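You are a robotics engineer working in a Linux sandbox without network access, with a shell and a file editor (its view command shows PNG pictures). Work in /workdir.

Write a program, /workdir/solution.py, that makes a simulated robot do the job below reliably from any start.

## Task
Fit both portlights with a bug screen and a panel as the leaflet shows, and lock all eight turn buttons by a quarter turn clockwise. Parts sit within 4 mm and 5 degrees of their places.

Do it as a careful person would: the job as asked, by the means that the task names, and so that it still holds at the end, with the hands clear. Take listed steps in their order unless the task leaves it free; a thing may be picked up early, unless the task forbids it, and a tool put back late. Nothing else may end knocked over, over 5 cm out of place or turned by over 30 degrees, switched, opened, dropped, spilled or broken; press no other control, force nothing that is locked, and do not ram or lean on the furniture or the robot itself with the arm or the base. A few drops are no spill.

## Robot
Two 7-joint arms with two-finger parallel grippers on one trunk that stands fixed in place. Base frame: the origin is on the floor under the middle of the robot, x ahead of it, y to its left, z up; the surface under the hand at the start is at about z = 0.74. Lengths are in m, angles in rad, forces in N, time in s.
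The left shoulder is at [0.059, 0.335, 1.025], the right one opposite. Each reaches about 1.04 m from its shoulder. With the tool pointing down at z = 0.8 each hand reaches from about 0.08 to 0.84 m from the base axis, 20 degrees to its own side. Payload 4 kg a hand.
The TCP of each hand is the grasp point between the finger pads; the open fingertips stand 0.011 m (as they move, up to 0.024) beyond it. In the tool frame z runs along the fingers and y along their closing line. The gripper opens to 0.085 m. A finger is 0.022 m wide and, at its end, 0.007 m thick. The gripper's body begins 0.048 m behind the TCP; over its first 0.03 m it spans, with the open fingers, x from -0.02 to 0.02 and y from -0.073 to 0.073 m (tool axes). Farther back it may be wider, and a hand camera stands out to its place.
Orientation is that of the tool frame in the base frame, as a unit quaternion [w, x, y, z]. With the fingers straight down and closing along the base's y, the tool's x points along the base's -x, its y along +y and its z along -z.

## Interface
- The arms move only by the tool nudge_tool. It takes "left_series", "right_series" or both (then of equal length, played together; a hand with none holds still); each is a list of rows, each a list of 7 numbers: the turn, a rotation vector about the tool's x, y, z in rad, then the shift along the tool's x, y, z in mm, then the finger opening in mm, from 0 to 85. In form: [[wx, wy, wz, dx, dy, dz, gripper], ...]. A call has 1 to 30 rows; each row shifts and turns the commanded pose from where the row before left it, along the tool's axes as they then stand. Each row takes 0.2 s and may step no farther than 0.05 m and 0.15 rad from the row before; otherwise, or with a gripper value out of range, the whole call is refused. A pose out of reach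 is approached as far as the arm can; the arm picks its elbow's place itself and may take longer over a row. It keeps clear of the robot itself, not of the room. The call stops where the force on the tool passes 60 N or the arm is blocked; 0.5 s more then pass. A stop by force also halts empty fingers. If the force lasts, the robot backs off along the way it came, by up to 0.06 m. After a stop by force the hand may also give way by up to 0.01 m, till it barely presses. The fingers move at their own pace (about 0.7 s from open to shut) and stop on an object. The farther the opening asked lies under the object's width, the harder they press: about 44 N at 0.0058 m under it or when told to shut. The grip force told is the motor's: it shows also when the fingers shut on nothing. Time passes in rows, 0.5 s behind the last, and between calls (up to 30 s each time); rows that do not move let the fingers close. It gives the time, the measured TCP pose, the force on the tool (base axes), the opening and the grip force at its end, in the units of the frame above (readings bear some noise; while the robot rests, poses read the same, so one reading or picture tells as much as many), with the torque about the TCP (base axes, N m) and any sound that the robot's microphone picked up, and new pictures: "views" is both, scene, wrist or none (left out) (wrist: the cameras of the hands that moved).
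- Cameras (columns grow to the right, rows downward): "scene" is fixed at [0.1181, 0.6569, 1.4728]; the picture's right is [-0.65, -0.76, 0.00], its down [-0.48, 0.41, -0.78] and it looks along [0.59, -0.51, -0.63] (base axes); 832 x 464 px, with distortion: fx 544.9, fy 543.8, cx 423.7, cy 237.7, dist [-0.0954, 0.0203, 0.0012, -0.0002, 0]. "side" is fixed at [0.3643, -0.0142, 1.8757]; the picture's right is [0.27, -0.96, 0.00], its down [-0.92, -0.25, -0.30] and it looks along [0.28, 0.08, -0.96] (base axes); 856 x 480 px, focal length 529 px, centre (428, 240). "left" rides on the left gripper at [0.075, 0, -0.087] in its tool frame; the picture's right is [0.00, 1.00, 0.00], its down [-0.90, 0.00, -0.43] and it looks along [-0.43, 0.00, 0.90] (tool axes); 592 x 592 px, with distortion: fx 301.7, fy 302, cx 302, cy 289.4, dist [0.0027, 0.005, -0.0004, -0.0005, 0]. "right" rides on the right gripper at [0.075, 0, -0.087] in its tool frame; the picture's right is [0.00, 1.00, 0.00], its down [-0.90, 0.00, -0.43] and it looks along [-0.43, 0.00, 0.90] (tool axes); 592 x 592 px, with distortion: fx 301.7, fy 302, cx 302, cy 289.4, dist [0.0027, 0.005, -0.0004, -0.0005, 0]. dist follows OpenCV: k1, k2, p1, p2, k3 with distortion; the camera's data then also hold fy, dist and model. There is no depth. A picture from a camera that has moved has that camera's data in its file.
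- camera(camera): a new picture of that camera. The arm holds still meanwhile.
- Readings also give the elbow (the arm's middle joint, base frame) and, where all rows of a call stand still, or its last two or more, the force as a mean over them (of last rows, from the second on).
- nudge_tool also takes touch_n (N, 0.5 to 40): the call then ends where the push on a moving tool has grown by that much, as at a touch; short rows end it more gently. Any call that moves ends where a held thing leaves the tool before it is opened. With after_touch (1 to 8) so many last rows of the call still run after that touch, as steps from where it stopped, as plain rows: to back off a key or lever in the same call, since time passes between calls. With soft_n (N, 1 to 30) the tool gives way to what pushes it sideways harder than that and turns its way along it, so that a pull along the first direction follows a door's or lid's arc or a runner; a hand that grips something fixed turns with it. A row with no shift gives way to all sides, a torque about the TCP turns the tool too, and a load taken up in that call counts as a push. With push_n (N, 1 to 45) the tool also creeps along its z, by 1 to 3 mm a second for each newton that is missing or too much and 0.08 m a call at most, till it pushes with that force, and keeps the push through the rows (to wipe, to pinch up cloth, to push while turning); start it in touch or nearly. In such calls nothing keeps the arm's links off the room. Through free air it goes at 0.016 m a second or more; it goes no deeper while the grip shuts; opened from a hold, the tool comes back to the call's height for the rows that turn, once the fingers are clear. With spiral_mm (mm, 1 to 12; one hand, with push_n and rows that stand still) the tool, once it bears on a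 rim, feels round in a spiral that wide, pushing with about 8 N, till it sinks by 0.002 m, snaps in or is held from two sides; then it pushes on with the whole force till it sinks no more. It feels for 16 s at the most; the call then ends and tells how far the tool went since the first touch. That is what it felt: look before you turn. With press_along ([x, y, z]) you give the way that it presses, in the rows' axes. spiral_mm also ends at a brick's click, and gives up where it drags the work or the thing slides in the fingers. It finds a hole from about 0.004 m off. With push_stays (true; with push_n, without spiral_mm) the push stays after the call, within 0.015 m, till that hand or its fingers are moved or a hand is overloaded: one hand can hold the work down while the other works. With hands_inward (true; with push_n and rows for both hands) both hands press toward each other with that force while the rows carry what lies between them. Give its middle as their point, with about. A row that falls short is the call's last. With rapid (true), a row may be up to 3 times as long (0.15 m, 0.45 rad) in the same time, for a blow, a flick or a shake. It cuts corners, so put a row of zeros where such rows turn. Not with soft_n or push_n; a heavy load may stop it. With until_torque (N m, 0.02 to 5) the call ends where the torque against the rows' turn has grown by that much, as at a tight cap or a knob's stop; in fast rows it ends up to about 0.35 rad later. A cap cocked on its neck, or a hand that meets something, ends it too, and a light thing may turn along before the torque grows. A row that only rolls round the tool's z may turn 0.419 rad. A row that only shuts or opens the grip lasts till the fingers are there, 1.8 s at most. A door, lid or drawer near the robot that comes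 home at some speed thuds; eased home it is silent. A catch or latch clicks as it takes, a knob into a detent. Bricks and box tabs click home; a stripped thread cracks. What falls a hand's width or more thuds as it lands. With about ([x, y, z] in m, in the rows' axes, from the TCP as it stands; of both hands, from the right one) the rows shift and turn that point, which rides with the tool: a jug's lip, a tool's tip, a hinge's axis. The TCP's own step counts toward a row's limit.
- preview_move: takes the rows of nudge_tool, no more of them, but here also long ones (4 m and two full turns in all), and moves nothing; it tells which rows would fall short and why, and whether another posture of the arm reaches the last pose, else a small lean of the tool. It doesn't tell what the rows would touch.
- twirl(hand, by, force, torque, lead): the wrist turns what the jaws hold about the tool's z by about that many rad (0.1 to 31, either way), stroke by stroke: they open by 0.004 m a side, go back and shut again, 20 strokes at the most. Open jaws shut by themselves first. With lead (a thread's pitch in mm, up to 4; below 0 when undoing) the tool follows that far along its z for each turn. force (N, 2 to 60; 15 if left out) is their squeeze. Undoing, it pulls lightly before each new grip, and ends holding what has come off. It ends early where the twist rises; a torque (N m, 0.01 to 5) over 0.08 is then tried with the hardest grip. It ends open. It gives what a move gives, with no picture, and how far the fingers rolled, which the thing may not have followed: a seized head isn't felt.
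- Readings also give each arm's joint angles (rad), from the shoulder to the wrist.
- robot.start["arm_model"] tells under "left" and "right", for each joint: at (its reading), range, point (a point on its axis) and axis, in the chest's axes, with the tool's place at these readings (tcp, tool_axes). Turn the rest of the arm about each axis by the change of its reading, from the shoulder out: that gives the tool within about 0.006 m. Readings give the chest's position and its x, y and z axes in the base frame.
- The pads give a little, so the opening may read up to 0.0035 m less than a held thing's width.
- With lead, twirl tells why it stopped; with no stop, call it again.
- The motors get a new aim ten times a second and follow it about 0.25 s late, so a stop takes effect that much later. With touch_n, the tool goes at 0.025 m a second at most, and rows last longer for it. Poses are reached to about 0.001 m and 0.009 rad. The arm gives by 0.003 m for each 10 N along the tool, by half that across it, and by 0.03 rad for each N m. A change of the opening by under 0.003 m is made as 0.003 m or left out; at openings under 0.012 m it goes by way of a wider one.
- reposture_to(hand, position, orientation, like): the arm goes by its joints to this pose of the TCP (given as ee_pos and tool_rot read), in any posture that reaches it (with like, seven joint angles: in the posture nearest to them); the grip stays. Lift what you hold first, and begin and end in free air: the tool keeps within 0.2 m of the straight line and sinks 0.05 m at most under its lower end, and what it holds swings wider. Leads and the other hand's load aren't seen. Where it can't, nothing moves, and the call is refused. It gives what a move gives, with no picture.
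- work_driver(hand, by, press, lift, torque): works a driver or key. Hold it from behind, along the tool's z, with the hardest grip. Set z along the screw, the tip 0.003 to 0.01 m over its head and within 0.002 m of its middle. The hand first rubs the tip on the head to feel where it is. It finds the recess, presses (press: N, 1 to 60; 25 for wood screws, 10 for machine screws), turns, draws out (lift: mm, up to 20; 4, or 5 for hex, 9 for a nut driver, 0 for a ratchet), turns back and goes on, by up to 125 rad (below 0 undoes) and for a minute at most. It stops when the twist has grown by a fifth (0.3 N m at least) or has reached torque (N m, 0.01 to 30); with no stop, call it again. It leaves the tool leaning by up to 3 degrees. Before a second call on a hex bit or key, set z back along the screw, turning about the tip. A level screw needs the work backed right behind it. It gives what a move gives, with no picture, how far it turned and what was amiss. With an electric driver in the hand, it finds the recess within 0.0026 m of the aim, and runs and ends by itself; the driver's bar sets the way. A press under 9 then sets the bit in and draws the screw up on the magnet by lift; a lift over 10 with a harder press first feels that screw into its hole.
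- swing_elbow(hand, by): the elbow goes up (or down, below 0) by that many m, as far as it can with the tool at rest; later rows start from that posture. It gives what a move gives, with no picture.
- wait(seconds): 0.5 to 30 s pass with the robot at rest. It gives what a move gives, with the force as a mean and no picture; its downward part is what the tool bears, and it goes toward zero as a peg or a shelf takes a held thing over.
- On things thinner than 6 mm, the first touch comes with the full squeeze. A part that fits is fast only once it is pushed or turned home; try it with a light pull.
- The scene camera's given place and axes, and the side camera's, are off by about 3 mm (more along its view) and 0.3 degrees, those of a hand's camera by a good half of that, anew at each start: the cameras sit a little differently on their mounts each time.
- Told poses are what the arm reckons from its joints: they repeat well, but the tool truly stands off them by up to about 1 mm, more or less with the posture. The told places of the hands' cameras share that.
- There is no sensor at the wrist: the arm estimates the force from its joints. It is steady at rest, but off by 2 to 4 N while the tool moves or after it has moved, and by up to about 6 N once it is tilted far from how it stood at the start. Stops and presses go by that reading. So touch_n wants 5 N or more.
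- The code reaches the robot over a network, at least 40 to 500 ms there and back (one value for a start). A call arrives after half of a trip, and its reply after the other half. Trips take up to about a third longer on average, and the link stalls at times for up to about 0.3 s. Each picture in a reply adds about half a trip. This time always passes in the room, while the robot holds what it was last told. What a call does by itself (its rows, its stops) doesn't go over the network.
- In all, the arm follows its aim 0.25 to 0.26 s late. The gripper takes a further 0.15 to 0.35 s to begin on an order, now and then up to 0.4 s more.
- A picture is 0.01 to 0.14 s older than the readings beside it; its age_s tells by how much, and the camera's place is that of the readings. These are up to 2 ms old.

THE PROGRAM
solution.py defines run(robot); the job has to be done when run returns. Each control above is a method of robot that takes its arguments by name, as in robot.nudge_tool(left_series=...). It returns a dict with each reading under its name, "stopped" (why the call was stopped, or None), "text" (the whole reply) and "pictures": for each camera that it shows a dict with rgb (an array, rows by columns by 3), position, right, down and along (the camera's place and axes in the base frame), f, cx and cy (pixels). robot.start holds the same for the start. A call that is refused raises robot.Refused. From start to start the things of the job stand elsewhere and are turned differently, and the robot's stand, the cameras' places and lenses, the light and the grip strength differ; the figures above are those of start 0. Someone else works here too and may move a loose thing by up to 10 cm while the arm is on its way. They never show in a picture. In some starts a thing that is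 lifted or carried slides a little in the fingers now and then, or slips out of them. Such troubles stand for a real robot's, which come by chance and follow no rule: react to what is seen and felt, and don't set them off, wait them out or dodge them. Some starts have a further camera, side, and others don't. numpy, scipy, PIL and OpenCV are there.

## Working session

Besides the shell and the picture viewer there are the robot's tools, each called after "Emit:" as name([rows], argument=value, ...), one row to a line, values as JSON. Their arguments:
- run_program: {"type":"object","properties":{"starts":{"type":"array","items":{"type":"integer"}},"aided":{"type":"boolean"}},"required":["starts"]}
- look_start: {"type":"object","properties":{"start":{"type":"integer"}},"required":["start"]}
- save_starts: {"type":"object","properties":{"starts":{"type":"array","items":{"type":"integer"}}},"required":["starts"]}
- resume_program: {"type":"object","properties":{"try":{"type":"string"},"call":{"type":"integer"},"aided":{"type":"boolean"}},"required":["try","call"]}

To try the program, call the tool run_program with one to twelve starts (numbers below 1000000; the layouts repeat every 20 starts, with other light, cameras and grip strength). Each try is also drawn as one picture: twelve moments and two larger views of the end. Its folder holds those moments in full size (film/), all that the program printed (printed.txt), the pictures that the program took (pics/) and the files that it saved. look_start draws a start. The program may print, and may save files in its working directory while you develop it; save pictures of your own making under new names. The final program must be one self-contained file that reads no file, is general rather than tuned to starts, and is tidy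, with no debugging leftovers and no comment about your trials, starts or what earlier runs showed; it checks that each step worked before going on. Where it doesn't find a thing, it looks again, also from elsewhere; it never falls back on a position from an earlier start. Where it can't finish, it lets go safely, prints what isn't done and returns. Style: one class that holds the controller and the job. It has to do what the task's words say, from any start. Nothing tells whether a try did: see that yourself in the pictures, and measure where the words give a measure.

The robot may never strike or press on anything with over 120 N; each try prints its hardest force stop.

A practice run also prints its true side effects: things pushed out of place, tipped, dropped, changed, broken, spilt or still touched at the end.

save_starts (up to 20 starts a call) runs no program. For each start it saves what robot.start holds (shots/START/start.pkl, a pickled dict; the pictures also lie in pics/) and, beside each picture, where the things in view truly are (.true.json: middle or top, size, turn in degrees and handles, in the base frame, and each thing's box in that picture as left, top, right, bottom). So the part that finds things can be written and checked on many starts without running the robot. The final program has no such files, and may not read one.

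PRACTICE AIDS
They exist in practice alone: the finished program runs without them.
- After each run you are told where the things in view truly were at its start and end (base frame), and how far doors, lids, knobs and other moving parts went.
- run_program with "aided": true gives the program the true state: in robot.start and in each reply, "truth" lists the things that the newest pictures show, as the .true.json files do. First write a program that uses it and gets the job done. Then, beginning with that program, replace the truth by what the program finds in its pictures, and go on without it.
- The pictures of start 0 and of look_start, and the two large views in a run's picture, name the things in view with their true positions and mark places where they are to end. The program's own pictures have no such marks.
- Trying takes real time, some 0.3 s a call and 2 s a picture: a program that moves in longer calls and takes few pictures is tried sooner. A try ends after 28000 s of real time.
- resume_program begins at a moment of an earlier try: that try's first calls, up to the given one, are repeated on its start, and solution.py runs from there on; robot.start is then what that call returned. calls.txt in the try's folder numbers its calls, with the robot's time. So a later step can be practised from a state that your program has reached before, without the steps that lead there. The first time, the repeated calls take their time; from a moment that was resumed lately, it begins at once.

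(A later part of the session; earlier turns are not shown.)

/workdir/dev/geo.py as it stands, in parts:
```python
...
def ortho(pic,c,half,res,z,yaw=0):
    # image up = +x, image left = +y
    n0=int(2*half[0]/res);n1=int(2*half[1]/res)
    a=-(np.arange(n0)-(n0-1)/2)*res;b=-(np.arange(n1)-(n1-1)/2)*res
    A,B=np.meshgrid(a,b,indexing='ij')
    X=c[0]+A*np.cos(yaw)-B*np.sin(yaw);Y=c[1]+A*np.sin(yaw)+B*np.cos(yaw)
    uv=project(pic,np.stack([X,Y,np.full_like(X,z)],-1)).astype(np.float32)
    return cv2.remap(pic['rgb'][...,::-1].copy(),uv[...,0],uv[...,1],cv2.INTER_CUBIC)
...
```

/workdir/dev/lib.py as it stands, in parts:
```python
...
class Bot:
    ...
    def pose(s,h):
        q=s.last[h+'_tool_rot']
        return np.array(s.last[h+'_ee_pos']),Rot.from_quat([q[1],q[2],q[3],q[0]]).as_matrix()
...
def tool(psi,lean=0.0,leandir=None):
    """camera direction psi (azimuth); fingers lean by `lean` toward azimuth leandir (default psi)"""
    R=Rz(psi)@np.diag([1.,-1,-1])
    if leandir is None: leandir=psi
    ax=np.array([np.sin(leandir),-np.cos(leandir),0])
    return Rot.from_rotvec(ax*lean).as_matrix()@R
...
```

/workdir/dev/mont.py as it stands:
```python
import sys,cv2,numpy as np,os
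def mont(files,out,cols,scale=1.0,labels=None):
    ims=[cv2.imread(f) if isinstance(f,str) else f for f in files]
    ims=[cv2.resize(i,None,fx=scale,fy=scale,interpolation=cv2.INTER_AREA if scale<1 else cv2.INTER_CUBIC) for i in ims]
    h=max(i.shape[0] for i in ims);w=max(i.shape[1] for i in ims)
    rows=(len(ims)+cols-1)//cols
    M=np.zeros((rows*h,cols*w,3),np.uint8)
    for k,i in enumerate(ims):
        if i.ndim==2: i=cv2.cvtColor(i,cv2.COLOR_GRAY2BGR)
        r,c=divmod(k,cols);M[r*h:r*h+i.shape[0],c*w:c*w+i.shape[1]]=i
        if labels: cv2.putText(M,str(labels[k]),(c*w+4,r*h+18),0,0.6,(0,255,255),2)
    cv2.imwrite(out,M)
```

```bash
cd /workdir; grep -v "cam in tool" runs/003_start0/printed.txt | cut -c1-210 | head -34; cd dev; python3 -c "
from mont import *
import pickle
L=pickle.load(open('../runs/003_start0/log.pkl','rb'))
ims=[(f'{i} {n}',r['pictures'][h]['rgb'][::-1,::-1,::-1].copy()) for i,(n,h,r) in enumerate(L)]
mont([b for a,b in ims[:15]],'m1.png',5,0.6,[a for a,b in ims[:15]])
mont([b for a,b in ims[15:]],'m2.png',6,0.5,[a for a,b in ims[15:]])
"
```

```text
rep [-0.0091  0.3208 -0.0086  1.4573  0.0028  1.3636  0.0003] 9.0 [0.4998, 0.3299, 1.0493] [0.005, 0.319, 0.014, 1.461, -0.007, 1.361, 0.01] None
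rep [-0.0091  0.3202 -0.0087  1.4579  0.0028  1.3634  0.0003] 17.1 [0.4999, -0.3296, 1.0505] [-0.016, 0.321, -0.019, 1.454, 0.005, 1.368, -0.003] None
left t 18.8 to [0.55 0.33 1.08] err mm [ 0.3 -0.1  1. ] rot [ 0.0032 -0.0011  0.0031] F [-1.5, 1.8, -1.6] w 0.0853 0.1 q [0.003, 0.049, 0.003, 1.874, 0.005, 0.62, -0.005] None
left t 20.5 to [0.65 0.33 1.  ] err mm [ 0.1 -0.3 -0.8] rot [0.0038 0.0059 0.0014] F [-2.6, 2.0, 0.6] w 0.0853 0.2 q [0.01, 0.333, 0.012, 1.866, -0.005, 0.246, 0.005] None
right t 22.4 to [ 0.55 -0.33  1.08] err mm [ 0.  -0.2 -0.7] rot [-0.0006  0.0008  0.0019] F [1.4, -1.2, 0.5] w 0.0853 0.2 q [-0.033, 0.051, -0.028, 1.878, -0.003, 0.614, 0.01] None
right t 24.1 to [ 0.65 -0.33  1.  ] err mm [-0.1 -0.3  1.3] rot [ 0.0033 -0.0023 -0.0031] F [1.2, 1.1, 2.6] w 0.0853 0.2 q [-0.014, 0.33, -0.014, 1.869, 0.009, 0.241, -0.009] None
left t 26.5 to [0.7811 0.474  0.809 ] err mm [ 1.3 -1.  -0.2] rot [-0.0031 -0.0004 -0.0033] F [-1.1, 1.3, -1.1] w 0.0853 0.0 q [-0.431, 0.942, -0.279, 1.492, 0.063, 0.056, 0.281] None
left t 28.0 to [0.8136 0.4622 0.7464] err mm [2.  1.6 8.8] rot [ 0.0028 -0.0081 -0.0009] F [-6.9, 2.7, 9.3] w 0.0855 1.1 q [-0.154, 1.054, 0.03, 1.396, -0.124, -0.016, 0.082] None
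left t 29.6 to [0.8159 0.4626 0.7287] err mm [ 1.  -0.2 25.7] rot [ 0.0116 -0.0286  0.0056] F [-24.0, -2.8, 38.4] w 0.0867 4.9 q [-0.178, 1.138, -0.03, 1.604, -0.084, -0.634, 0.075] None
left t 32.2 to [0.8272 0.4362 0.7345] err mm [13.6 23.1 20.3] rot [ 0.0533 -0.0413 -0.0256] F [-3.0, -1.2, -0.2] w 0.086 0.1 q [0.513, 1.412, 0.995, 1.307, -1.011, 0.112, -0.216] stopped in row 4 (left hand): t
left t 33.3 to [0.66 0.4  0.9 ] err mm [ 165.5   56.7 -135.7] rot [ 0.2261 -0.5794  0.6043] F [-1.1, -1.3, -2.6] w 0.0853 0.0 q [0.466, 1.292, 0.859, 1.375, -0.953, 0.061, -0.089] stopped in row 1 (left hand): 
left t 35.8 to [0.5823 0.433  0.8221] err mm [0.1 0.7 1.2] rot [-0.0015 -0.0007 -0.0042] F [-0.3, 1.4, 0.1] w 0.0853 0.1 q [-0.112, 0.644, 0.18, 1.794, -0.367, 0.492, 0.553] None
left t 38.3 to [0.5589 0.433  0.7581] err mm [-0.3  0.5  1. ] rot [ 0.0019 -0.0005  0.0053] F [-1.3, 1.2, 0.9] w 0.0853 0.0 q [-0.862, 1.152, -0.637, 2.379, 0.017, -1.026, 0.775] None
left t 41.1 to [0.5921 0.3878 0.8034] err mm [-0.1 -0.8 -2.6] rot [-0.0012  0.0017 -0.0014] F [-0.6, 1.1, -0.8] w 0.0853 0.1 q [-0.407, 0.857, -0.745, 1.822, -1.806, -0.866, 1.216] None
left t 43.4 to [0.636  0.3793 0.8221] err mm [-0.5  0.1  0.2] rot [-0.0004  0.0005 -0.0034] F [-1.4, -0.4, -1.2] w 0.0853 0.1 q [-0.302, 0.981, -0.717, 1.302, -2.248, -1.225, 0.99] None
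left t 45.4 to [0.6359 0.3522 0.7742] err mm [ 0.7 -0.4  0.3] rot [ 0.0007 -0.0035  0.0055] F [-0.4, -1.5, -1.5] w 0.0853 0.1 q [0.138, 1.182, -0.426, 1.18, -2.014, -1.468, 0.66] None
left t 47.8 to [0.66 0.3  0.9 ] err mm [-0.5  0.1 -0.4] rot [ 0.0001  0.0045 -0.0045] F [-0.5, 0.3, 0.1] w 0.0853 0.0 q [-0.295, 0.951, -0.915, 1.155, -2.318, -1.349, 1.583] None
left t 49.7 to [0.66   0.1894 0.8678] err mm [ 0.  -0.1 -0.2] rot [ 0.0071 -0.0014  0.0036] F [-0.5, 2.3, -0.2] w 0.0853 0.1 q [-0.089, 1.018, -0.817, 1.051, -2.442, -1.326, 0.946] None
left t 52.0 to [0.6222 0.1881 0.8597] err mm [0.3 0.8 1. ] rot [-0.0089  0.0006 -0.0031] F [0.5, 0.5, -0.2] w 0.0853 0.1 q [-0.127, 0.935, -0.92, 1.395, -2.169, -1.187, 1.485] None
left t 54.1 to [0.6063 0.22   0.8471] err mm [-0.4 -0.7 -1.1] rot [-0.002  -0.0027 -0.0002] F [0.3, -0.2, -0.4] w 0.0853 0.1 q [-0.361, 0.932, -1.065, 1.66, -1.993, -0.981, 2.049] None
left t 56.2 to [0.5781 0.22   0.8161] err mm [0.4 0.5 1. ] rot [0.0038 0.0059 0.0014] F [-1.7, 2.5, -0.4] w 0.0853 0.0 q [-0.274, 0.894, -0.885, 2.201, -0.972, -0.915, 0.944] None
left t 59.8 to [0.6199 0.2613 0.8443] err mm [-0.3  0.  -0. ] rot [ 0.0013 -0.0037 -0.0018] F [-1.6, 2.0, -0.7] w 0.0853 0.1 q [-0.635, 1.14, -1.333, 1.611, -1.977, -1.038, 3.063] None
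left t 61.4 to [0.66   0.2737 0.8471] err mm [-35.7 -11.4  -2.8] rot [-0.0435 -0.0189  0.6819] F [-1.3, 0.9, 0.9] w 0.0853 0.1 q [-0.607, 1.525, -1.843, 1.569, -1.59, -1.546, 3.06] None
left t 62.5 to [0.6599 0.3061 0.8077] err mm [-35.7 -43.9  36.6] rot [0.4847 0.1691 0.6682] F [-1.3, 0.8, 0.9] w 0.0853 0.1 q [-0.607, 1.525, -1.841, 1.569, -1.59, -1.546, 3.058] None
left t 63.6 to [0.6843 0.2423 0.858 ] err mm [-60.1  19.9 -13.7] rot [-0.3258  0.0204  1.4996] F [-1.3, 0.8, 0.9] w 0.0853 0.0 q [-0.607, 1.525, -1.841, 1.569, -1.59, -1.546, 3.058] None
left t 64.7 to [0.6  0.27 0.9 ] err mm [ 24.2  -7.8 -55.7] rot [-0.2836 -0.1043  0.6765] F [-1.4, 0.9, 0.9] w 0.0853 0.0 q [-0.607, 1.525, -1.841, 1.569, -1.59, -1.546, 3.058] None
left t 65.8 to [0.599  0.323  0.8071] err mm [ 25.2 -60.8  37.2] rot [-0.0435 -0.0189  0.6819] F [-1.3, 0.8, 1.0] w 0.0853 0.0 q [-0.607, 1.525, -1.841, 1.569, -1.59, -1.546, 3.058] None
left t 66.8 to [0.599  0.3238 0.7601] err mm [ 25.2 -61.6  84.2] rot [0.6766 0.2374 0.6544] F [-1.3, 0.9, 1.0] w 0.0853 0.1 q [-0.607, 1.525, -1.841, 1.569, -1.59, -1.546, 3.058] None
left t 68.3 to [0.5578 0.3124 0.7873] err mm [-0.3 -0.4 -0.1] rot [-0.0004 -0.0062  0.0006] F [-1.8, 2.1, -0.1] w 0.0853 0.0 q [-0.998, 1.808, -1.834, 2.033, -1.354, -1.316, 2.96] None
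left t 70.6 to [0.5452 0.27   0.7601] err mm [-0.2  1.1  0.4] rot [-0.0045  0.0011 -0.0002] F [-2.9, 0.6, 1.2] w 0.0853 0.1 q [-0.646, 2.068, -1.419, 2.478, -0.084, -1.92, 1.703] None
left t 72.8 to [0.546  0.27   0.8071] err mm [ 0.  -0.3  0.4] rot [ 0.0104  0.0033 -0.0027] F [-0.6, 0.3, -2.1] w 0.0853 0.0 q [-0.517, 1.693, -1.953, 1.922, -1.325, -1.922, 1.859] None
left t 75.0 to [0.64 0.07 0.85] err mm [1.1 0.3 0.9] rot [-0.002  0.004  0.006] F [-2.0, 0.8, -0.2] w 0.0605 0.0 q [0.035, 1.424, -1.71, 0.946, -1.616, -1.77, 2.14] None
left t 77.7 to [0.64 0.07 0.85] err mm [-0.1 -0.5 -0.5] rot [ 0.004 -0.004 -0.004] F [-0.3, 0.3, 0.6] w 0.0605 0.1 q [0.035, 1.424, -1.707, 0.962, -1.609, -1.766, 2.136] None
left t 79.3 to [0.64 0.07 0.85] err mm [ 0.8  0.2 -0.4] rot [-0.004  0.004 -0.004] F [-0.2, 0.7, 0.3] w 0.0405 0.0 q [0.031, 1.426, -1.71, 0.955, -1.614, -1.766, 2.145] None
```

View /workdir/dev/m1.png

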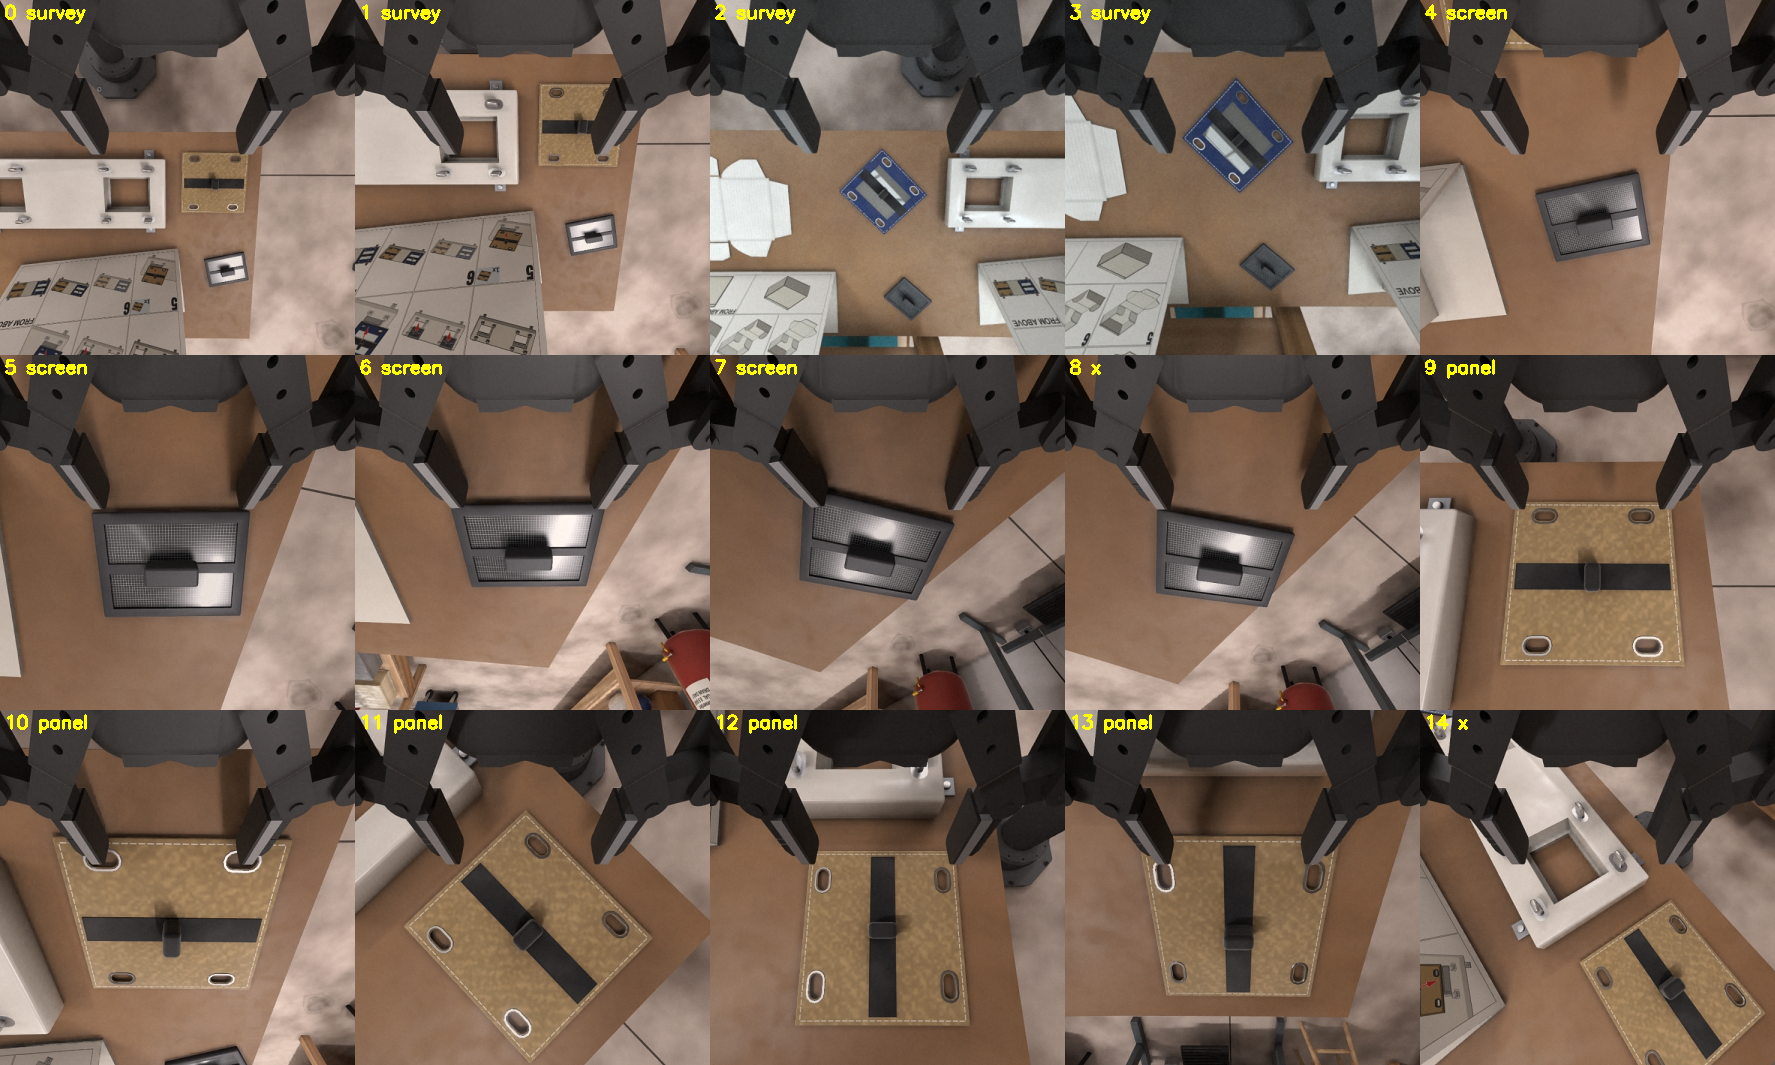

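View /workdir/dev/m2.png

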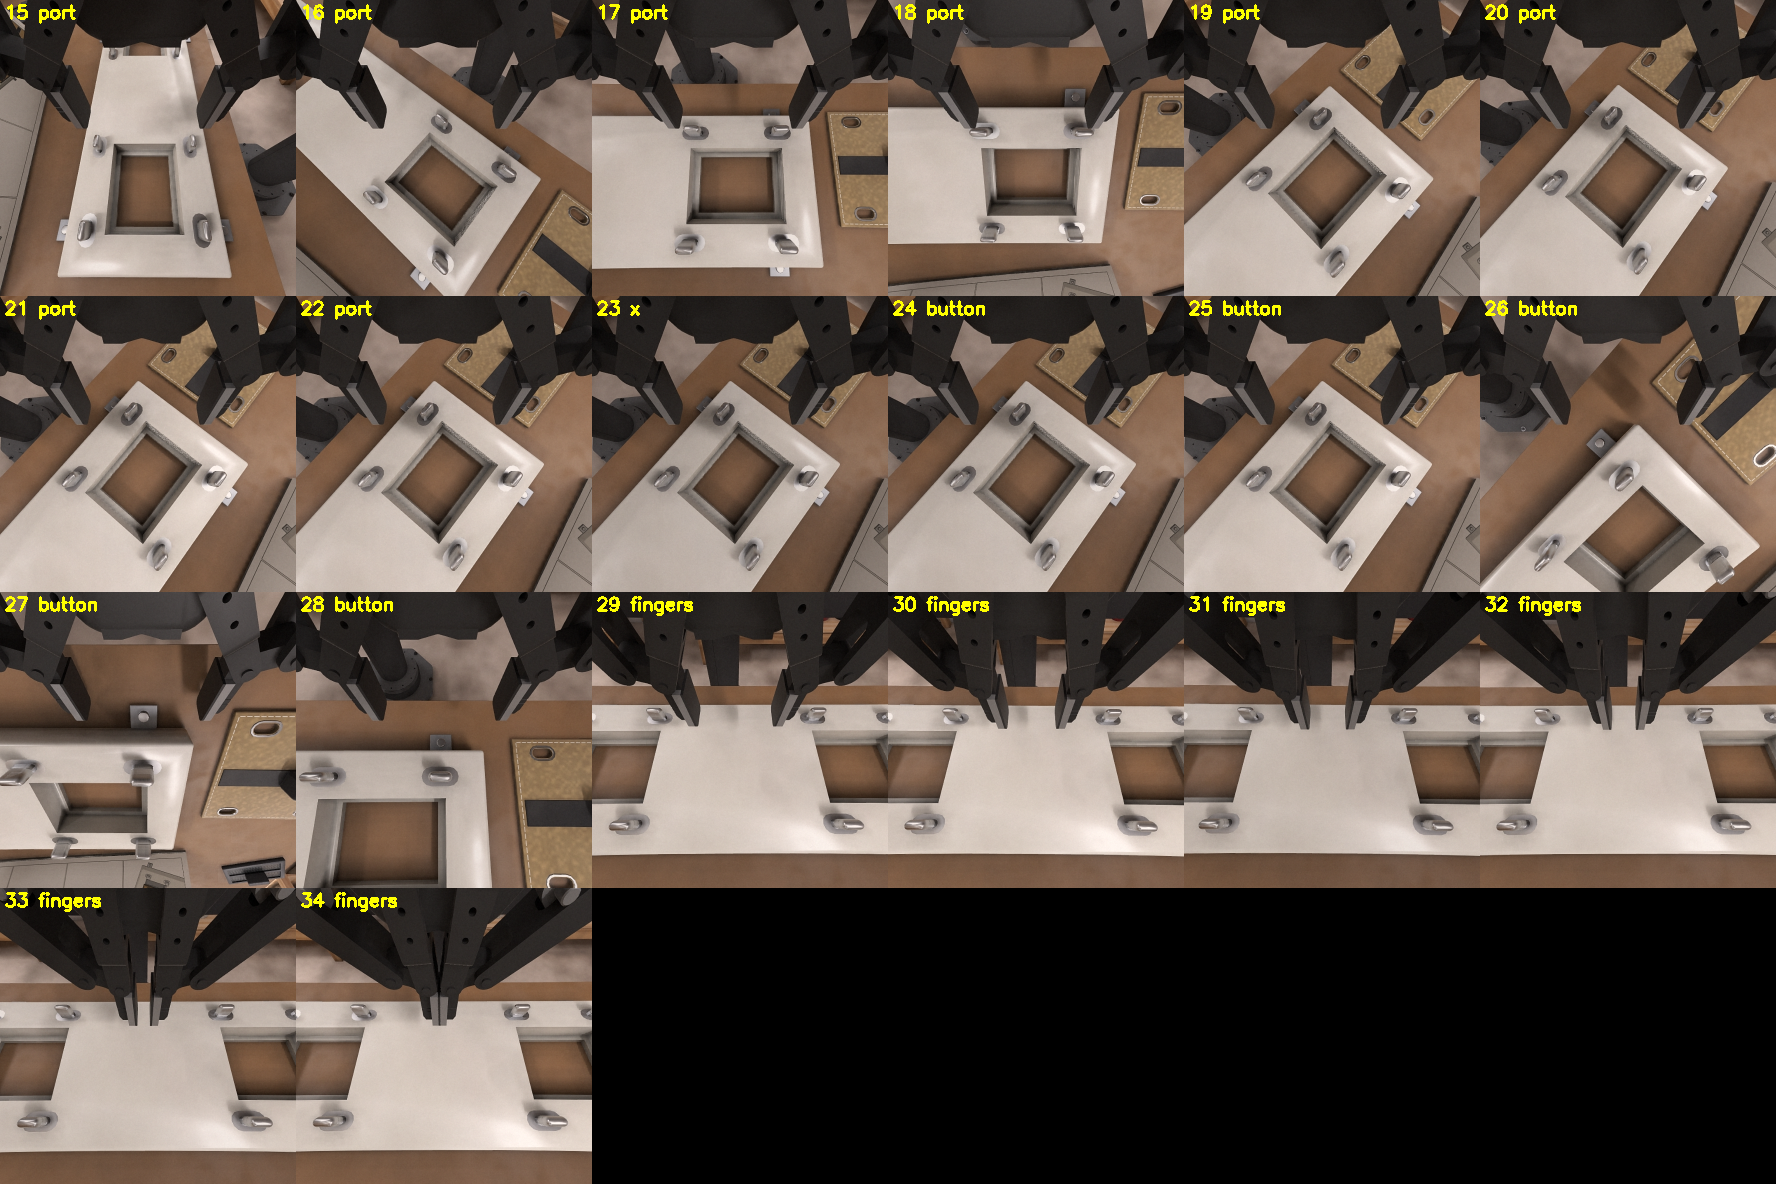

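```bash
cd /workdir/dev; cat > t3.py <<'E'
from geo import *
from mont import *
L=pickle.load(open('../runs/003_start0/log.pkl','rb'))
def P(i): n,h,r=L[i];return r['pictures'][h]
def grid(im,half,res,step=0.01):
    im=im.copy();h,w=im.shape[:2]
    for k in range(-20,21):
        y=int(round((h-1)/2-k*step/res));x=int(round((w-1)/2-k*step/res))
        if 0<=y<h: cv2.line(im,(0,y),(8,y),(0,255,255),1);cv2.putText(im,str(k*10),(10,y+4),0,0.35,(0,255,255),1)
        if 0<=x<w: cv2.line(im,(x,0),(x,8),(0,255,255),1);cv2.putText(im,str(k*10),(x-8,20),0,0.35,(0,255,255),1)
    return im
res=0.00025;H=(0.1,0.1)
ims=[grid(ortho(P(17),(0.66,0.22),H,res,0.770),H,res),grid(ortho(P(9),(0.636,0.433),H,res,0.743,np.radians(-1)),H,res)]
H=(0.06,0.1)
ims+=[grid(ortho(P(4),(0.872,0.474),H,res,0.745,np.radians(12)),H,res)]
a=P(27)['rgb'][::-1,::-1,::-1];b=P(26)['rgb'][::-1,::-1,::-1]
ims+=[np.hstack([cv2.resize(a[310:430,240:340],None,fx=4,fy=4,interpolation=cv2.INTER_CUBIC),cv2.resize(b[470:590,420:520],None,fx=4,fy=4,interpolation=cv2.INTER_CUBIC)])]
cv2.imwrite('m1.png',np.vstack([np.hstack(ims[:2]),np.hstack(ims[2:])]))
E
python3 t3.py
```

```text
(no output)
```

View /workdir/dev/m1.png

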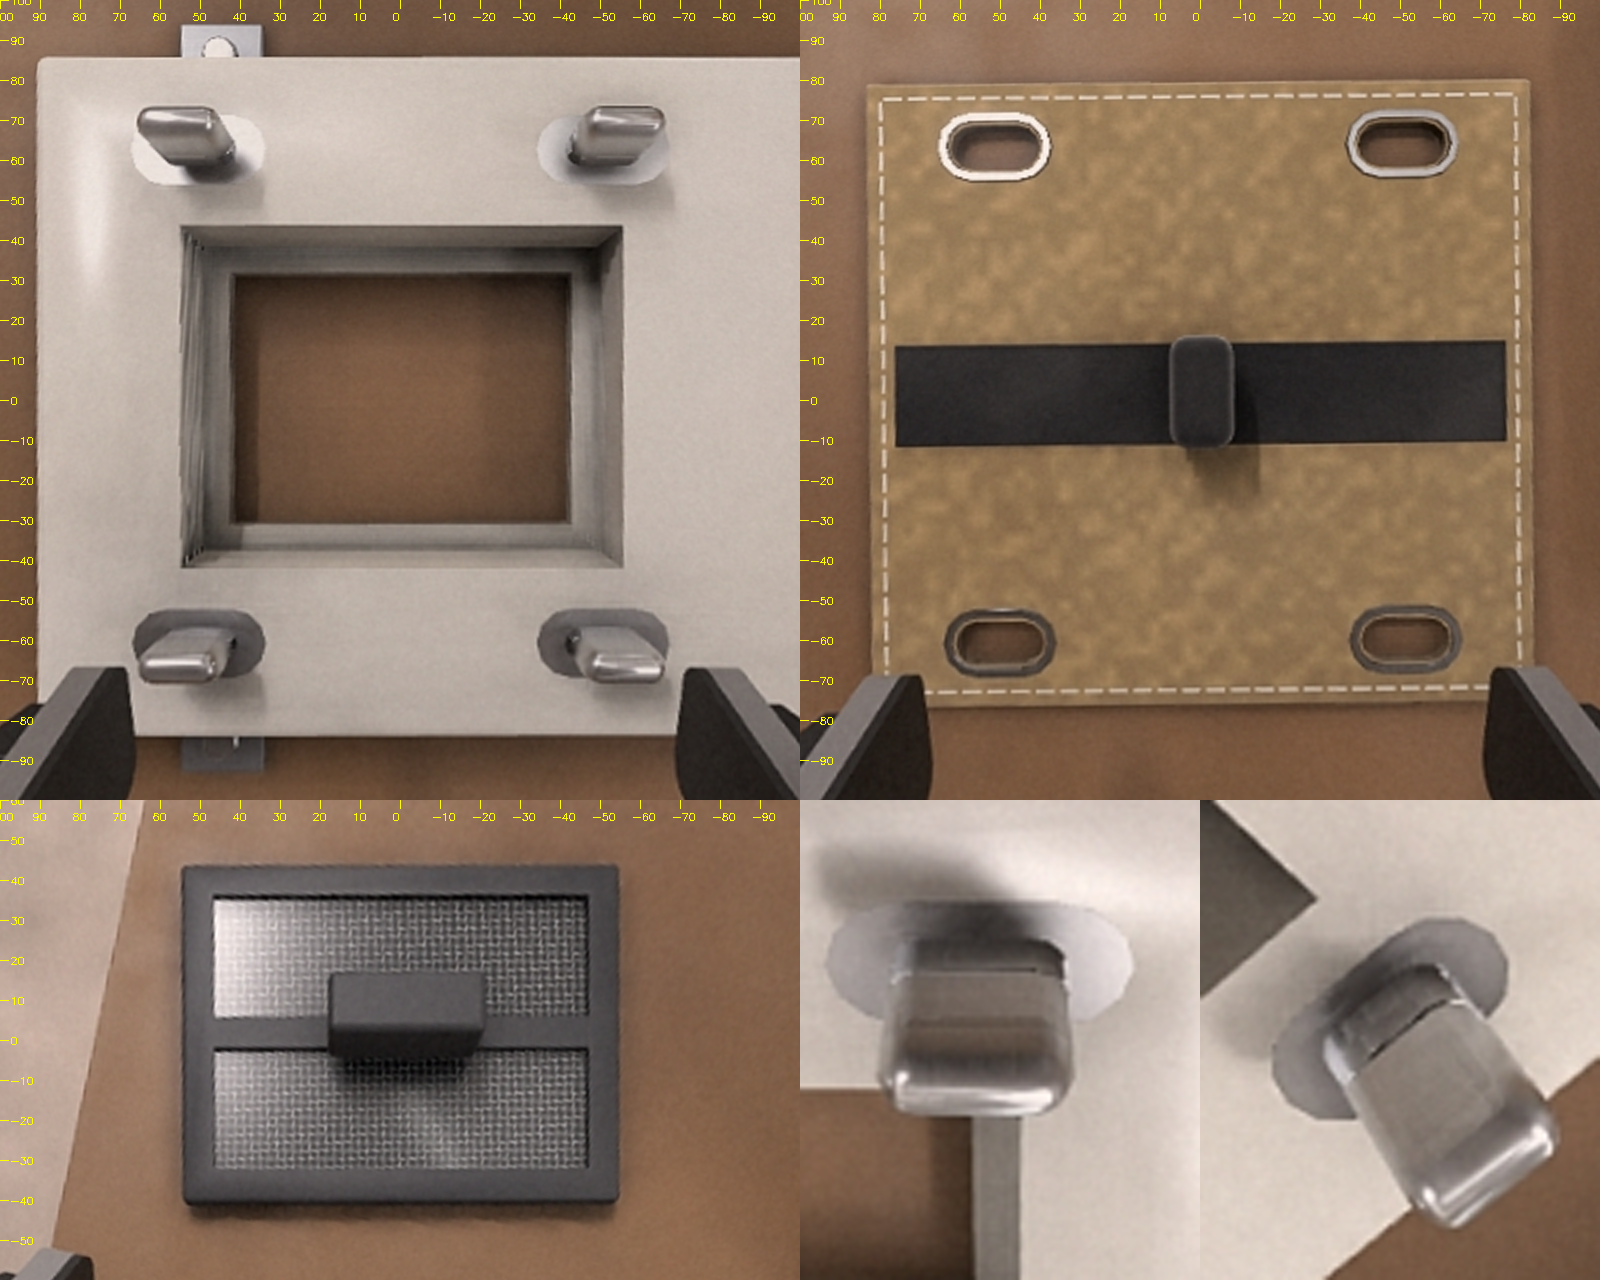

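```bash
cd /workdir; cat dev/lib.py > solution.py; cat >> solution.py <<'E'
def run(robot):
    np.set_printoptions(precision=2,suppress=True,linewidth=200)
    b=Bot(robot)
    st=robot.start
    h='left'
    cp,cR=b.pose(h)
    out=[]
    def go(name,p,R,step=0.04,ang=0.13,g=85,**kw):
        nonlocal cp,cR
        p=np.array(p,float)
        rows=b.rows(cp,cR,p,R,g,step,ang)
        for i in range(0,len(rows),30):
            b.last=robot.nudge_tool(left_series=rows[i:i+30],**kw)
        cp,cR=p,R
        rep(name)
    def rep(name):
        p1,R1=b.pose(h)
        print(name,b.last['time_s'],'err',(p1-cp)*1000,'rot mrad',Rot.from_matrix(R1@cR.T).as_rotvec()*1000,b.last[h+'_force'],b.last[h+'_joint angles'],b.last['stopped'])
    # swing the hand round by rows
    for psi in(-2.2,-1.2,0):
        go('turn',[0.5,0.3,1.05],tool(psi))
    P=np.array([0.66,0.2,0.86])
    go('a',P,tool(0))
    for i in range(3):
        b.last=robot.wait(seconds=1);rep('wait')
    for d in ([.5,0,0],[.5,0,0],[.5,0,0],[.5,0,0],[-.5,0,0],[-.5,0,0],[-.5,0,0],[-.5,0,0],[0,.5,0],[0,.5,0],[0,.5,0],[0,-.5,0],[0,-.5,0],[0,-.5,0],[0,0,-2],[0,0,-2],[0,0,-2],[0,0,-2],[0,0,0],[0,0,0],[0,0,10],[0,0,-10],[0,0,10]):
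        go(str(d),cp+np.array(d)/1000,cR)
    go('touch',cp+[0,0,-0.01],cR,touch_n=6)
    b.last=robot.wait(seconds=1);rep('wait')
    go('slow',cp+[0,0,-0.01],cR,step=0.001)
    for psi in(-0.8,-1.57,0,0.8,1.57):
        go('psi',P,tool(psi),views='wrist')
        pic=b.last['pictures'][h];C=np.array([pic['right'],pic['down'],pic['along']])
        print('   cam',C@(pic['position']-b.pose(h)[0])*1000,Rot.from_matrix(C@b.pose(h)[1]).as_rotvec()*1000)
    r=robot.preview_move(left_series=[[0,0,0,0,-400,0,85]]);print(r.keys(),r['text'])
    r=robot.preview_move(left_series=[[0,0,0,0,10,0,85]]);print(r.keys(),r['text'])
    r=robot.preview_move(left_series=[[0,0,-2.5,0,0,0,85]]);print(r)
E
```

```text
(no output)
```

Emit:
run_program(starts=[0])

```text
start 0: the program ran to its end; ended at 57 s after 41 calls; force stops 0; side effects: none; picture: runs/004_start0/film.png
truly, at the start (base frame, m): bug screen middle [0.872, 0.474, 0.75], turned 102.0 degrees; blue window panel middle [0.664, -0.331, 0.753], turned 45.0 degrees; bug screen middle [0.966, -0.261, 0.75], turned -133.0 degrees; beige shade panel middle [0.636, 0.433, 0.753], turned -91.0 degrees; sixth portlight turn button middle [0.599, -0.13, 0.782], turned to 0.0 degrees (shut 0.0, open 90.0); fifth portlight turn button middle [0.599, -0.03, 0.782], turned to 0.0 degrees (shut 0.0, open 90.0); eighth portlight turn button middle [0.721, -0.13, 0.782], turned to 0.0 degrees (shut 0.0, open 90.0); first portlight turn button middle [0.599, 0.27, 0.782], turned to 0.0 degrees (shut 0.0, open 90.0); second portlight turn button middle [0.599, 0.17, 0.782], turned to 0.0 degrees (shut 0.0, open 90.0); seventh portlight turn button middle [0.721, -0.03, 0.782], turned to 0.0 degrees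 (shut 0.0, open 90.0); third portlight turn button middle [0.721, 0.27, 0.782], turned to 0.0 degrees (shut 0.0, open 90.0); fourth portlight turn button middle [0.721, 0.17, 0.782], turned to 0.0 degrees (shut 0.0, open 90.0)
truly, at the end (base frame, m): bug screen middle [0.872, 0.474, 0.75], turned 102.0 degrees; blue window panel middle [0.664, -0.331, 0.753], turned 45.0 degrees; bug screen middle [0.966, -0.261, 0.75], turned -133.0 degrees; beige shade panel middle [0.636, 0.433, 0.753], turned -91.0 degrees; fourth portlight turn button middle [0.721, 0.17, 0.782], turned to 0.0 degrees (shut 0.0, open 90.0); second portlight turn button middle [0.599, 0.17, 0.782], turned to 0.0 degrees (shut 0.0, open 90.0); third portlight turn button middle [0.721, 0.27, 0.782], turned to 0.0 degrees (shut 0.0, open 90.0); first portlight turn button middle [0.599, 0.27, 0.782], turned to 0.0 degrees (shut 0.0, open 90.0); seventh portlight turn button middle [0.721, -0.03, 0.782], turned to 0.0 degrees (shut 0.0, open 90.0); fifth portlight turn button middle [0.599, -0.03, 0.782], turned to 0.0 degrees (shut 0.0, open 90.0); sixth portlight turn button middle [0.599, -0.13, 0.782], turned to 0.0 degrees (shut 0.0, open 90.0); portlight leaflet middle [0.929, 0.144, 0.873], turned -84.0 degrees; eighth portlight turn button middle [0.721, -0.13, 0.782], turned to 0.0 degrees (shut 0.0, open 90.0)
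truly, parts that move: sixth portlight turn button turns from 0 (shut) to 90 (open) degrees: 0 at the start, 0 to 0 on the way, 0 at the end; fifth portlight turn button turns from 0 (shut) to 90 (open) degrees: 0 at the start, 0 to 0 on the way, 0 at the end; eighth portlight turn button turns from 0 (shut) to 90 (open) degrees: 0 at the start, 0 to 0 on the way, 0 at the end; first portlight turn button turns from 0 (shut) to 90 (open) degrees: 0 at the start, 0 to 0 on the way, 0 at the end; second portlight turn button turns from 0 (shut) to 90 (open) degrees: 0 at the start, 0 to 0 on the way, 0 at the end; seventh portlight turn button turns from 0 (shut) to 90 (open) degrees: 0 at the start, 0 to 0 on the way, 0 at the end; third portlight turn button turns from 0 (shut) to 90 (open) degrees: 0 at the start, 0 to 0 on the way, 0 at the end; fourth portlight turn button turns from 0 (shut) to 90 (open) degrees: 0 at the start, 0 to 0 on the way, 0 at the end
 [2. 4. 2.] [0.1, -0.3, 1.0] [0.232, 0.892, 0.045, 1.094, -0.037, 1.159, -0.19] None
[0, 0, 0] 35.3 err [ 0.8 -0.2  0.2] rot mrad [2. 4. 2.] [0.2, -0.4, 1.0] [0.232, 0.892, 0.045, 1.094, -0.037, 1.159, -0.19] None
[0, 0, 10] 36.2 err [ 0.3 -0.3 -0.1] rot mrad [2. 4. 2.] [0.0, -0.7, -1.9] [0.232, 0.881, 0.045, 1.084, -0.037, 1.18, -0.19] None
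[0, 0, -10] 37.2 err [ 0.4  0.  -0.2] rot mrad [2. 4. 2.] [0.5, 1.5, 1.3] [0.232, 0.894, 0.044, 1.094, -0.037, 1.159, -0.19] None
[0, 0, 10] 38.1 err [-0.1  0.1  0. ] rot mrad [2. 4. 2.] [-0.4, 0.0, -1.5] [0.232, 0.88, 0.045, 1.086, -0.037, 1.18, -0.19] None
touch 39.3 err [ 0.3 -0.1  0.2] rot mrad [2. 4. 2.] [-0.6, 0.1, 1.2] [0.232, 0.892, 0.044, 1.096, -0.037, 1.159, -0.19] None
wait 41.0 err [ 0.5 -0.2  0.2] rot mrad [2. 4. 2.] [-1.3, -0.2, 1.9] [0.232, 0.892, 0.044, 1.094, -0.037, 1.159, -0.19] None
slow 44.0 err [ 0.4 -0.4 -0.5] rot mrad [2. 4. 2.] [-1.0, -0.2, 0.8] [0.232, 0.904, 0.044, 1.105, -0.037, 1.136, -0.19] None
psi 46.1 err [0.8 0.  0.2] rot mrad [ 2.13 -5.24  3.34] [-0.7, 0.6, -1.0] [0.147, 0.888, -0.145, 1.089, 0.126, 1.169, 0.51] None
   cam [  -0.19  -29.92 -110.55] [  349.41   349.77 -1543.79]
psi 48.2 err [0.4 0.  0.1] rot mrad [-0.    2.83 -3.63] [0.1, 0.4, -0.2] [0.068, 0.913, -0.325, 1.077, 0.274, 1.196, 1.197] None
   cam [   0.05  -30.27 -110.57] [  348.78   350.6  -1541.8 ]
psi 51.7 err [ 0.5 -0.2  0.1] rot mrad [ 4. -2.  2.] [-0.6, 1.2, -0.1] [0.232, 0.881, 0.042, 1.089, -0.031, 1.171, -0.195] None
   cam [  -0.33  -30.26 -110.6 ] [  349.72   349.35 -1543.38]
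psi 53.9 err [ 0.2 -0.2  0.4] rot mrad [-1.84 -0.78 -0.72] [-0.1, 1.0, -0.1] [0.312, 0.881, 0.225, 1.1, -0.19, 1.178, -0.895] None
   cam [  -0.61  -30.6  -110.98] [  348.82   347.94 -1543.24]
psi 56.0 err [ 0.4 -0.1  0.5] rot mrad [1.41 1.41 3.63] [-0.8, 0.9, -0.5] [0.393, 0.901, 0.403, 1.094, -0.333, 1.208, -1.583] None
   cam [   0.08  -30.75 -110.89] [  347.51   347.71 -1544.4 ]
dict_keys(['stopped', 'text', 'every row is in reach', 'pictures']) every row is in reach
dict_keys(['stopped', 'text', 'every row is in reach', 'pictures']) every row is in reach
{'stopped': None, 'text': 'left hand would fall short: row 1 (row 1: joint 7 at its end (1 is at the shoulder); short by 0.001 m and 0.559 rad; another posture of the arm reaches the last pose)', 'left hand would fall short': 'row 1 (row 1: joint 7 at its end (1 is at the shoulder); short by 0.001 m and 0.559 rad; another posture of the arm reaches the last pose)', 'pictures': {}}
```

```bash
cd /workdir; head -27 runs/004_start0/printed.txt | cut -c1-150
```

```text
turn 2.3 err [ 0.   0.4 -0.7] rot mrad [ 4.47  0.03 -3.56] [-0.9, -1.0, 0.5] [-0.171, 0.347, -0.342, 1.445, 0.122, 1.372, 2.025] None
turn 4.7 err [ 0.  -0.2 -0.4] rot mrad [ 2.78  0.52 -0.97] [0.3, 0.0, -0.7] [-0.044, 0.332, -0.157, 1.449, 0.054, 1.367, 1.084] None
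turn 7.4 err [ 0.1 -0.1 -0.5] rot mrad [2. 4. 4.] [-0.2, 0.3, -1.5] [0.106, 0.325, 0.058, 1.454, -0.017, 1.368, -0.052] None
a 10.3 err [1.1 0.6 0.8] rot mrad [2. 4. 2.] [-0.3, 1.1, -1.1] [0.23, 0.885, 0.045, 1.082, -0.037, 1.18, -0.188] None
wait 12.0 err [1.  0.6 0.8] rot mrad [2. 4. 2.] [-0.3, 1.1, -1.2] [0.23, 0.883, 0.045, 1.082, -0.037, 1.18, -0.188] None
wait 13.8 err [1.  0.6 0.8] rot mrad [2. 4. 2.] [-0.3, 1.1, -1.3] [0.23, 0.883, 0.045, 1.082, -0.037, 1.18, -0.188] None
wait 15.5 err [1.  0.6 0.8] rot mrad [2. 4. 2.] [-0.3, 1.1, -1.2] [0.23, 0.883, 0.045, 1.082, -0.037, 1.18, -0.188] None
[0.5, 0, 0] 17.2 err [ 0.7  0.5 -0.1] rot mrad [2. 4. 2.] [-0.4, 0.7, -0.5] [0.23, 0.885, 0.045, 1.084, -0.037, 1.178, -0.188] None
[0.5, 0, 0] 18.2 err [ 0.7 -0.3  0.1] rot mrad [2. 4. 2.] [-0.6, 0.8, -0.6] [0.23, 0.887, 0.045, 1.079, -0.037, 1.18, -0.19] None
[0.5, 0, 0] 19.1 err [0.  0.1 0.3] rot mrad [2. 4. 2.] [-1.1, 1.5, -1.1] [0.23, 0.887, 0.045, 1.08, -0.037, 1.18, -0.188] None
[0.5, 0, 0] 20.1 err [ 0.4 -0.6  0.4] rot mrad [2. 4. 2.] [-0.3, 1.0, -1.3] [0.232, 0.888, 0.045, 1.075, -0.037, 1.182, -0.19] None
[-0.5, 0, 0] 21.0 err [ 0.8 -0.5  0.3] rot mrad [2. 4. 2.] [-0.3, 1.1, -1.3] [0.232, 0.888, 0.045, 1.075, -0.037, 1.182, -0.19] None
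[-0.5, 0, 0] 22.0 err [0.5 0.4 0.1] rot mrad [2. 4. 2.] [-0.6, 0.5, -0.1] [0.23, 0.887, 0.045, 1.08, -0.037, 1.18, -0.188] None
[-0.5, 0, 0] 22.9 err [1.1 0.4 0.2] rot mrad [2. 4. 2.] [-0.5, 0.5, -0.1] [0.23, 0.887, 0.045, 1.08, -0.037, 1.18, -0.188] None
[-0.5, 0, 0] 23.8 err [-0.2  0.1  0. ] rot mrad [2. 4. 2.] [-0.4, 0.6, 0.1] [0.232, 0.883, 0.045, 1.087, -0.037, 1.176, -0.19] None
[0, 0.5, 0] 24.9 err [0.7 0.4 0.6] rot mrad [2. 4. 2.] [-0.4, 0.2, -0.8] [0.23, 0.883, 0.045, 1.084, -0.037, 1.178, -0.188] None
[0, 0.5, 0] 25.9 err [0.5 0.  0.3] rot mrad [2. 4. 2.] [-0.4, 0.2, -0.8] [0.23, 0.883, 0.045, 1.084, -0.037, 1.178, -0.188] None
[0, 0.5, 0] 26.8 err [0.  0.  0.1] rot mrad [2. 4. 2.] [0.0, 0.1, -0.8] [0.229, 0.881, 0.045, 1.089, -0.037, 1.175, -0.188] None
[0, -0.5, 0] 27.7 err [ 1.  -0.1  0.7] rot mrad [2. 4. 2.] [-0.7, 1.0, -0.1] [0.23, 0.883, 0.045, 1.084, -0.037, 1.178, -0.188] None
[0, -0.5, 0] 28.7 err [0.8 0.5 0.4] rot mrad [2. 4. 2.] [-0.7, 1.0, -0.1] [0.23, 0.883, 0.045, 1.084, -0.037, 1.178, -0.188] None
[0, -0.5, 0] 29.6 err [0.1 0.  0.2] rot mrad [2. 4. 2.] [0.9, 0.8, -0.4] [0.232, 0.883, 0.045, 1.087, -0.037, 1.176, -0.19] None
[0, 0, -2] 30.6 err [0.3 0.  0.1] rot mrad [2. 4. 2.] [-2.3, 0.7, 0.5] [0.232, 0.885, 0.045, 1.087, -0.037, 1.173, -0.19] None
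[0, 0, -2] 31.5 err [ 0.4  0.  -0.1] rot mrad [2. 4. 2.] [-0.8, 1.4, 0.9] [0.232, 0.888, 0.045, 1.089, -0.037, 1.168, -0.19] None
[0, 0, -2] 32.5 err [ 0.5 -0.1 -0.3] rot mrad [2. 4. 2.] [-0.2, -0.4, 1.2] [0.232, 0.892, 0.045, 1.091, -0.037, 1.164, -0.19] None
[0, 0, -2] 33.4 err [ 0.7 -0.2  0.1] rot mrad [2. 4. 2.] [0.1, -0.3, 1.0] [0.232, 0.894, 0.045, 1.094, -0.037, 1.159, -0.19] None
[0, 0, 0] 34.3 err [ 0.8 -0.2  0.3] rot mrad [2. 4. 2.] [0.1, -0.3, 1.0] [0.232, 0.892, 0.045, 1.094, -0.037, 1.159, -0.19] None
[0, 0, 0] 35.3 err [ 0.8 -0.2  0.2] rot mrad [2. 4. 2.] [0.2, -0.4, 1.0] [0.232, 0.892, 0.045, 1.094, -0.037, 1.159, -0.19] None
```

```bash
cd /workdir; cat dev/lib.py > solution.py; cat >> solution.py <<'E'
def run(robot):
    np.set_printoptions(precision=4,suppress=True,linewidth=200)
    b=Bot(robot)
    def home(h):
        sg=1 if h=='left' else -1
        x,y,z,w=Rot.from_matrix(tool(0)).as_quat()
        b.last=robot.reposture_to(hand=h,position=[0.5,0.33*sg,1.05],orientation=[w,x,y,z],like=[0,0.33,0,1.46,0,1.37,0])
    def look(h,name):
        b.last=robot.nudge_tool(**{h+'_series':[[0,0,0,0,0,0,b.grip[h]]]},views='wrist')
        b.log.append((name,h,b.last))
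    def grip(h,g):
        b.grip[h]=g
        b.last=robot.nudge_tool(**{h+'_series':[[0,0,0,0,0,0,g]]*2})
        print('grip',b.last[h+'_gripper_width'],b.last[h+'_grasp_force'],b.last[h+'_force'],b.last[h+'_torque'],b.last['stopped'])
    def tcp(c,zlow,psi,L):
        R=tool(psi,L);p=np.array([c[0],c[1],0])-R[:,2]*0.017
        p[2]=zlow+0.024*np.cos(L)+0.011*np.sin(L)
        return p,R
    U=np.array([0,0,1.])
    def pick(h,c,zlow,psi,L,g):
        p,R=tcp(c,zlow,psi,L)
        b.go(h,p+0.09*U-0.03*R[:,2],R,85);look(h,'pre')
        b.go(h,p+0.03*U,R,g);look(h,'pre2')
        b.go(h,p,R,touch_n=8)
        grip(h,0);look(h,'gripped')
        b.go(h,p+0.06*U,R);look(h,'lifted')
        return p,R
    def place(h,c,zlow,psi,L,g,hover):
        p,R=tcp(c,zlow,psi,L)
        b.go(h,p+0.07*U,R);look(h,'high')
        b.go(h,p+hover*U,R);look(h,'hover')
        b.go(h,p-0.005*U,R,step=0.003,touch_n=8);print(b.last['text'][:300]);look(h,'down')
        grip(h,g)
        b.go(h,p+0.06*U,R);grip(h,85);look(h,'placed')
    home('left');home('right')
    for h,y in(('left',0.33),('right',-0.33)):
        b.go(h,[0.55,y,1.08],tool(0,0.6));look(h,'survey')
    h='left'
    p,R=pick(h,(0.872,0.474),0.7475,np.radians(12),0.5,60)
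    b.go(h,[0.66,0.45,p[2]+0.07],tool(-0.8,0.5))
    place(h,(0.66,0.22),0.7555,np.radians(-90),0.5,44,0.027)
    b.go(h,[0.5,0.33,1.05],tool(0))
    h='right'
    p,R=pick(h,(0.966,-0.261),0.7475,np.radians(15),0.72,55)
    b.go(h,[0.68,-0.28,p[2]+0.07],tool(0.9,0.72))
    place(h,(0.66,-0.08),0.7555,np.radians(90),0.72,24,0.027)
    b.go(h,[0.5,-0.33,1.05],tool(0))
    b.go('left',[0.35,0.6,1.05],tool(0))
    p,R=pick(h,(0.664,-0.331),0.7465,np.radians(-45),0.56,45)
    b.go(h,[0.62,-0.28,p[2]+0.07],tool(0,0.56))
    place(h,(0.66,0.22),0.7765,0,0.56,30,0.025)
    b.go(h,[0.5,-0.33,1.05],tool(0))
    h='left'
    for c,psi in(((0.599,0.27),-90),((0.721,0.17),-90),((0.599,0.17),90)):
        p,R=tcp(c,0.7775,np.radians(psi),0)
        b.go(h,p+0.06*U,R,85);look(h,'b0')
        b.go(h,p+0.02*U,R,22);look(h,'b1')
        b.go(h,p,R,touch_n=8)
        grip(h,0)
        for k in range(8):
            b.last=robot.nudge_tool(**{h+'_series':[[0,0,np.radians(6),0,0,0,0]]*2})
            print(k,b.last[h+'_force'],b.last[h+'_torque'],b.last[h+'_gripper_width'],b.last[h+'_grasp_force'],b.last[h+'_joint angles'][6],b.last['stopped'],[v for k,v in b.last.items() if 'sound' in k or 'hear' in k])
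        print(b.last['text'][-300:])
        look(h,'b2')
        grip(h,20)
        b.go(h,p+0.06*U,b.pose(h)[1]);grip(h,85);look(h,'b3')
    b.go(h,[0.61,0.22,0.86],tool(0,0.25));look(h,'done')
    pickle.dump(b.log,open('log.pkl','wb'))
E
```

```text
(no output)
```

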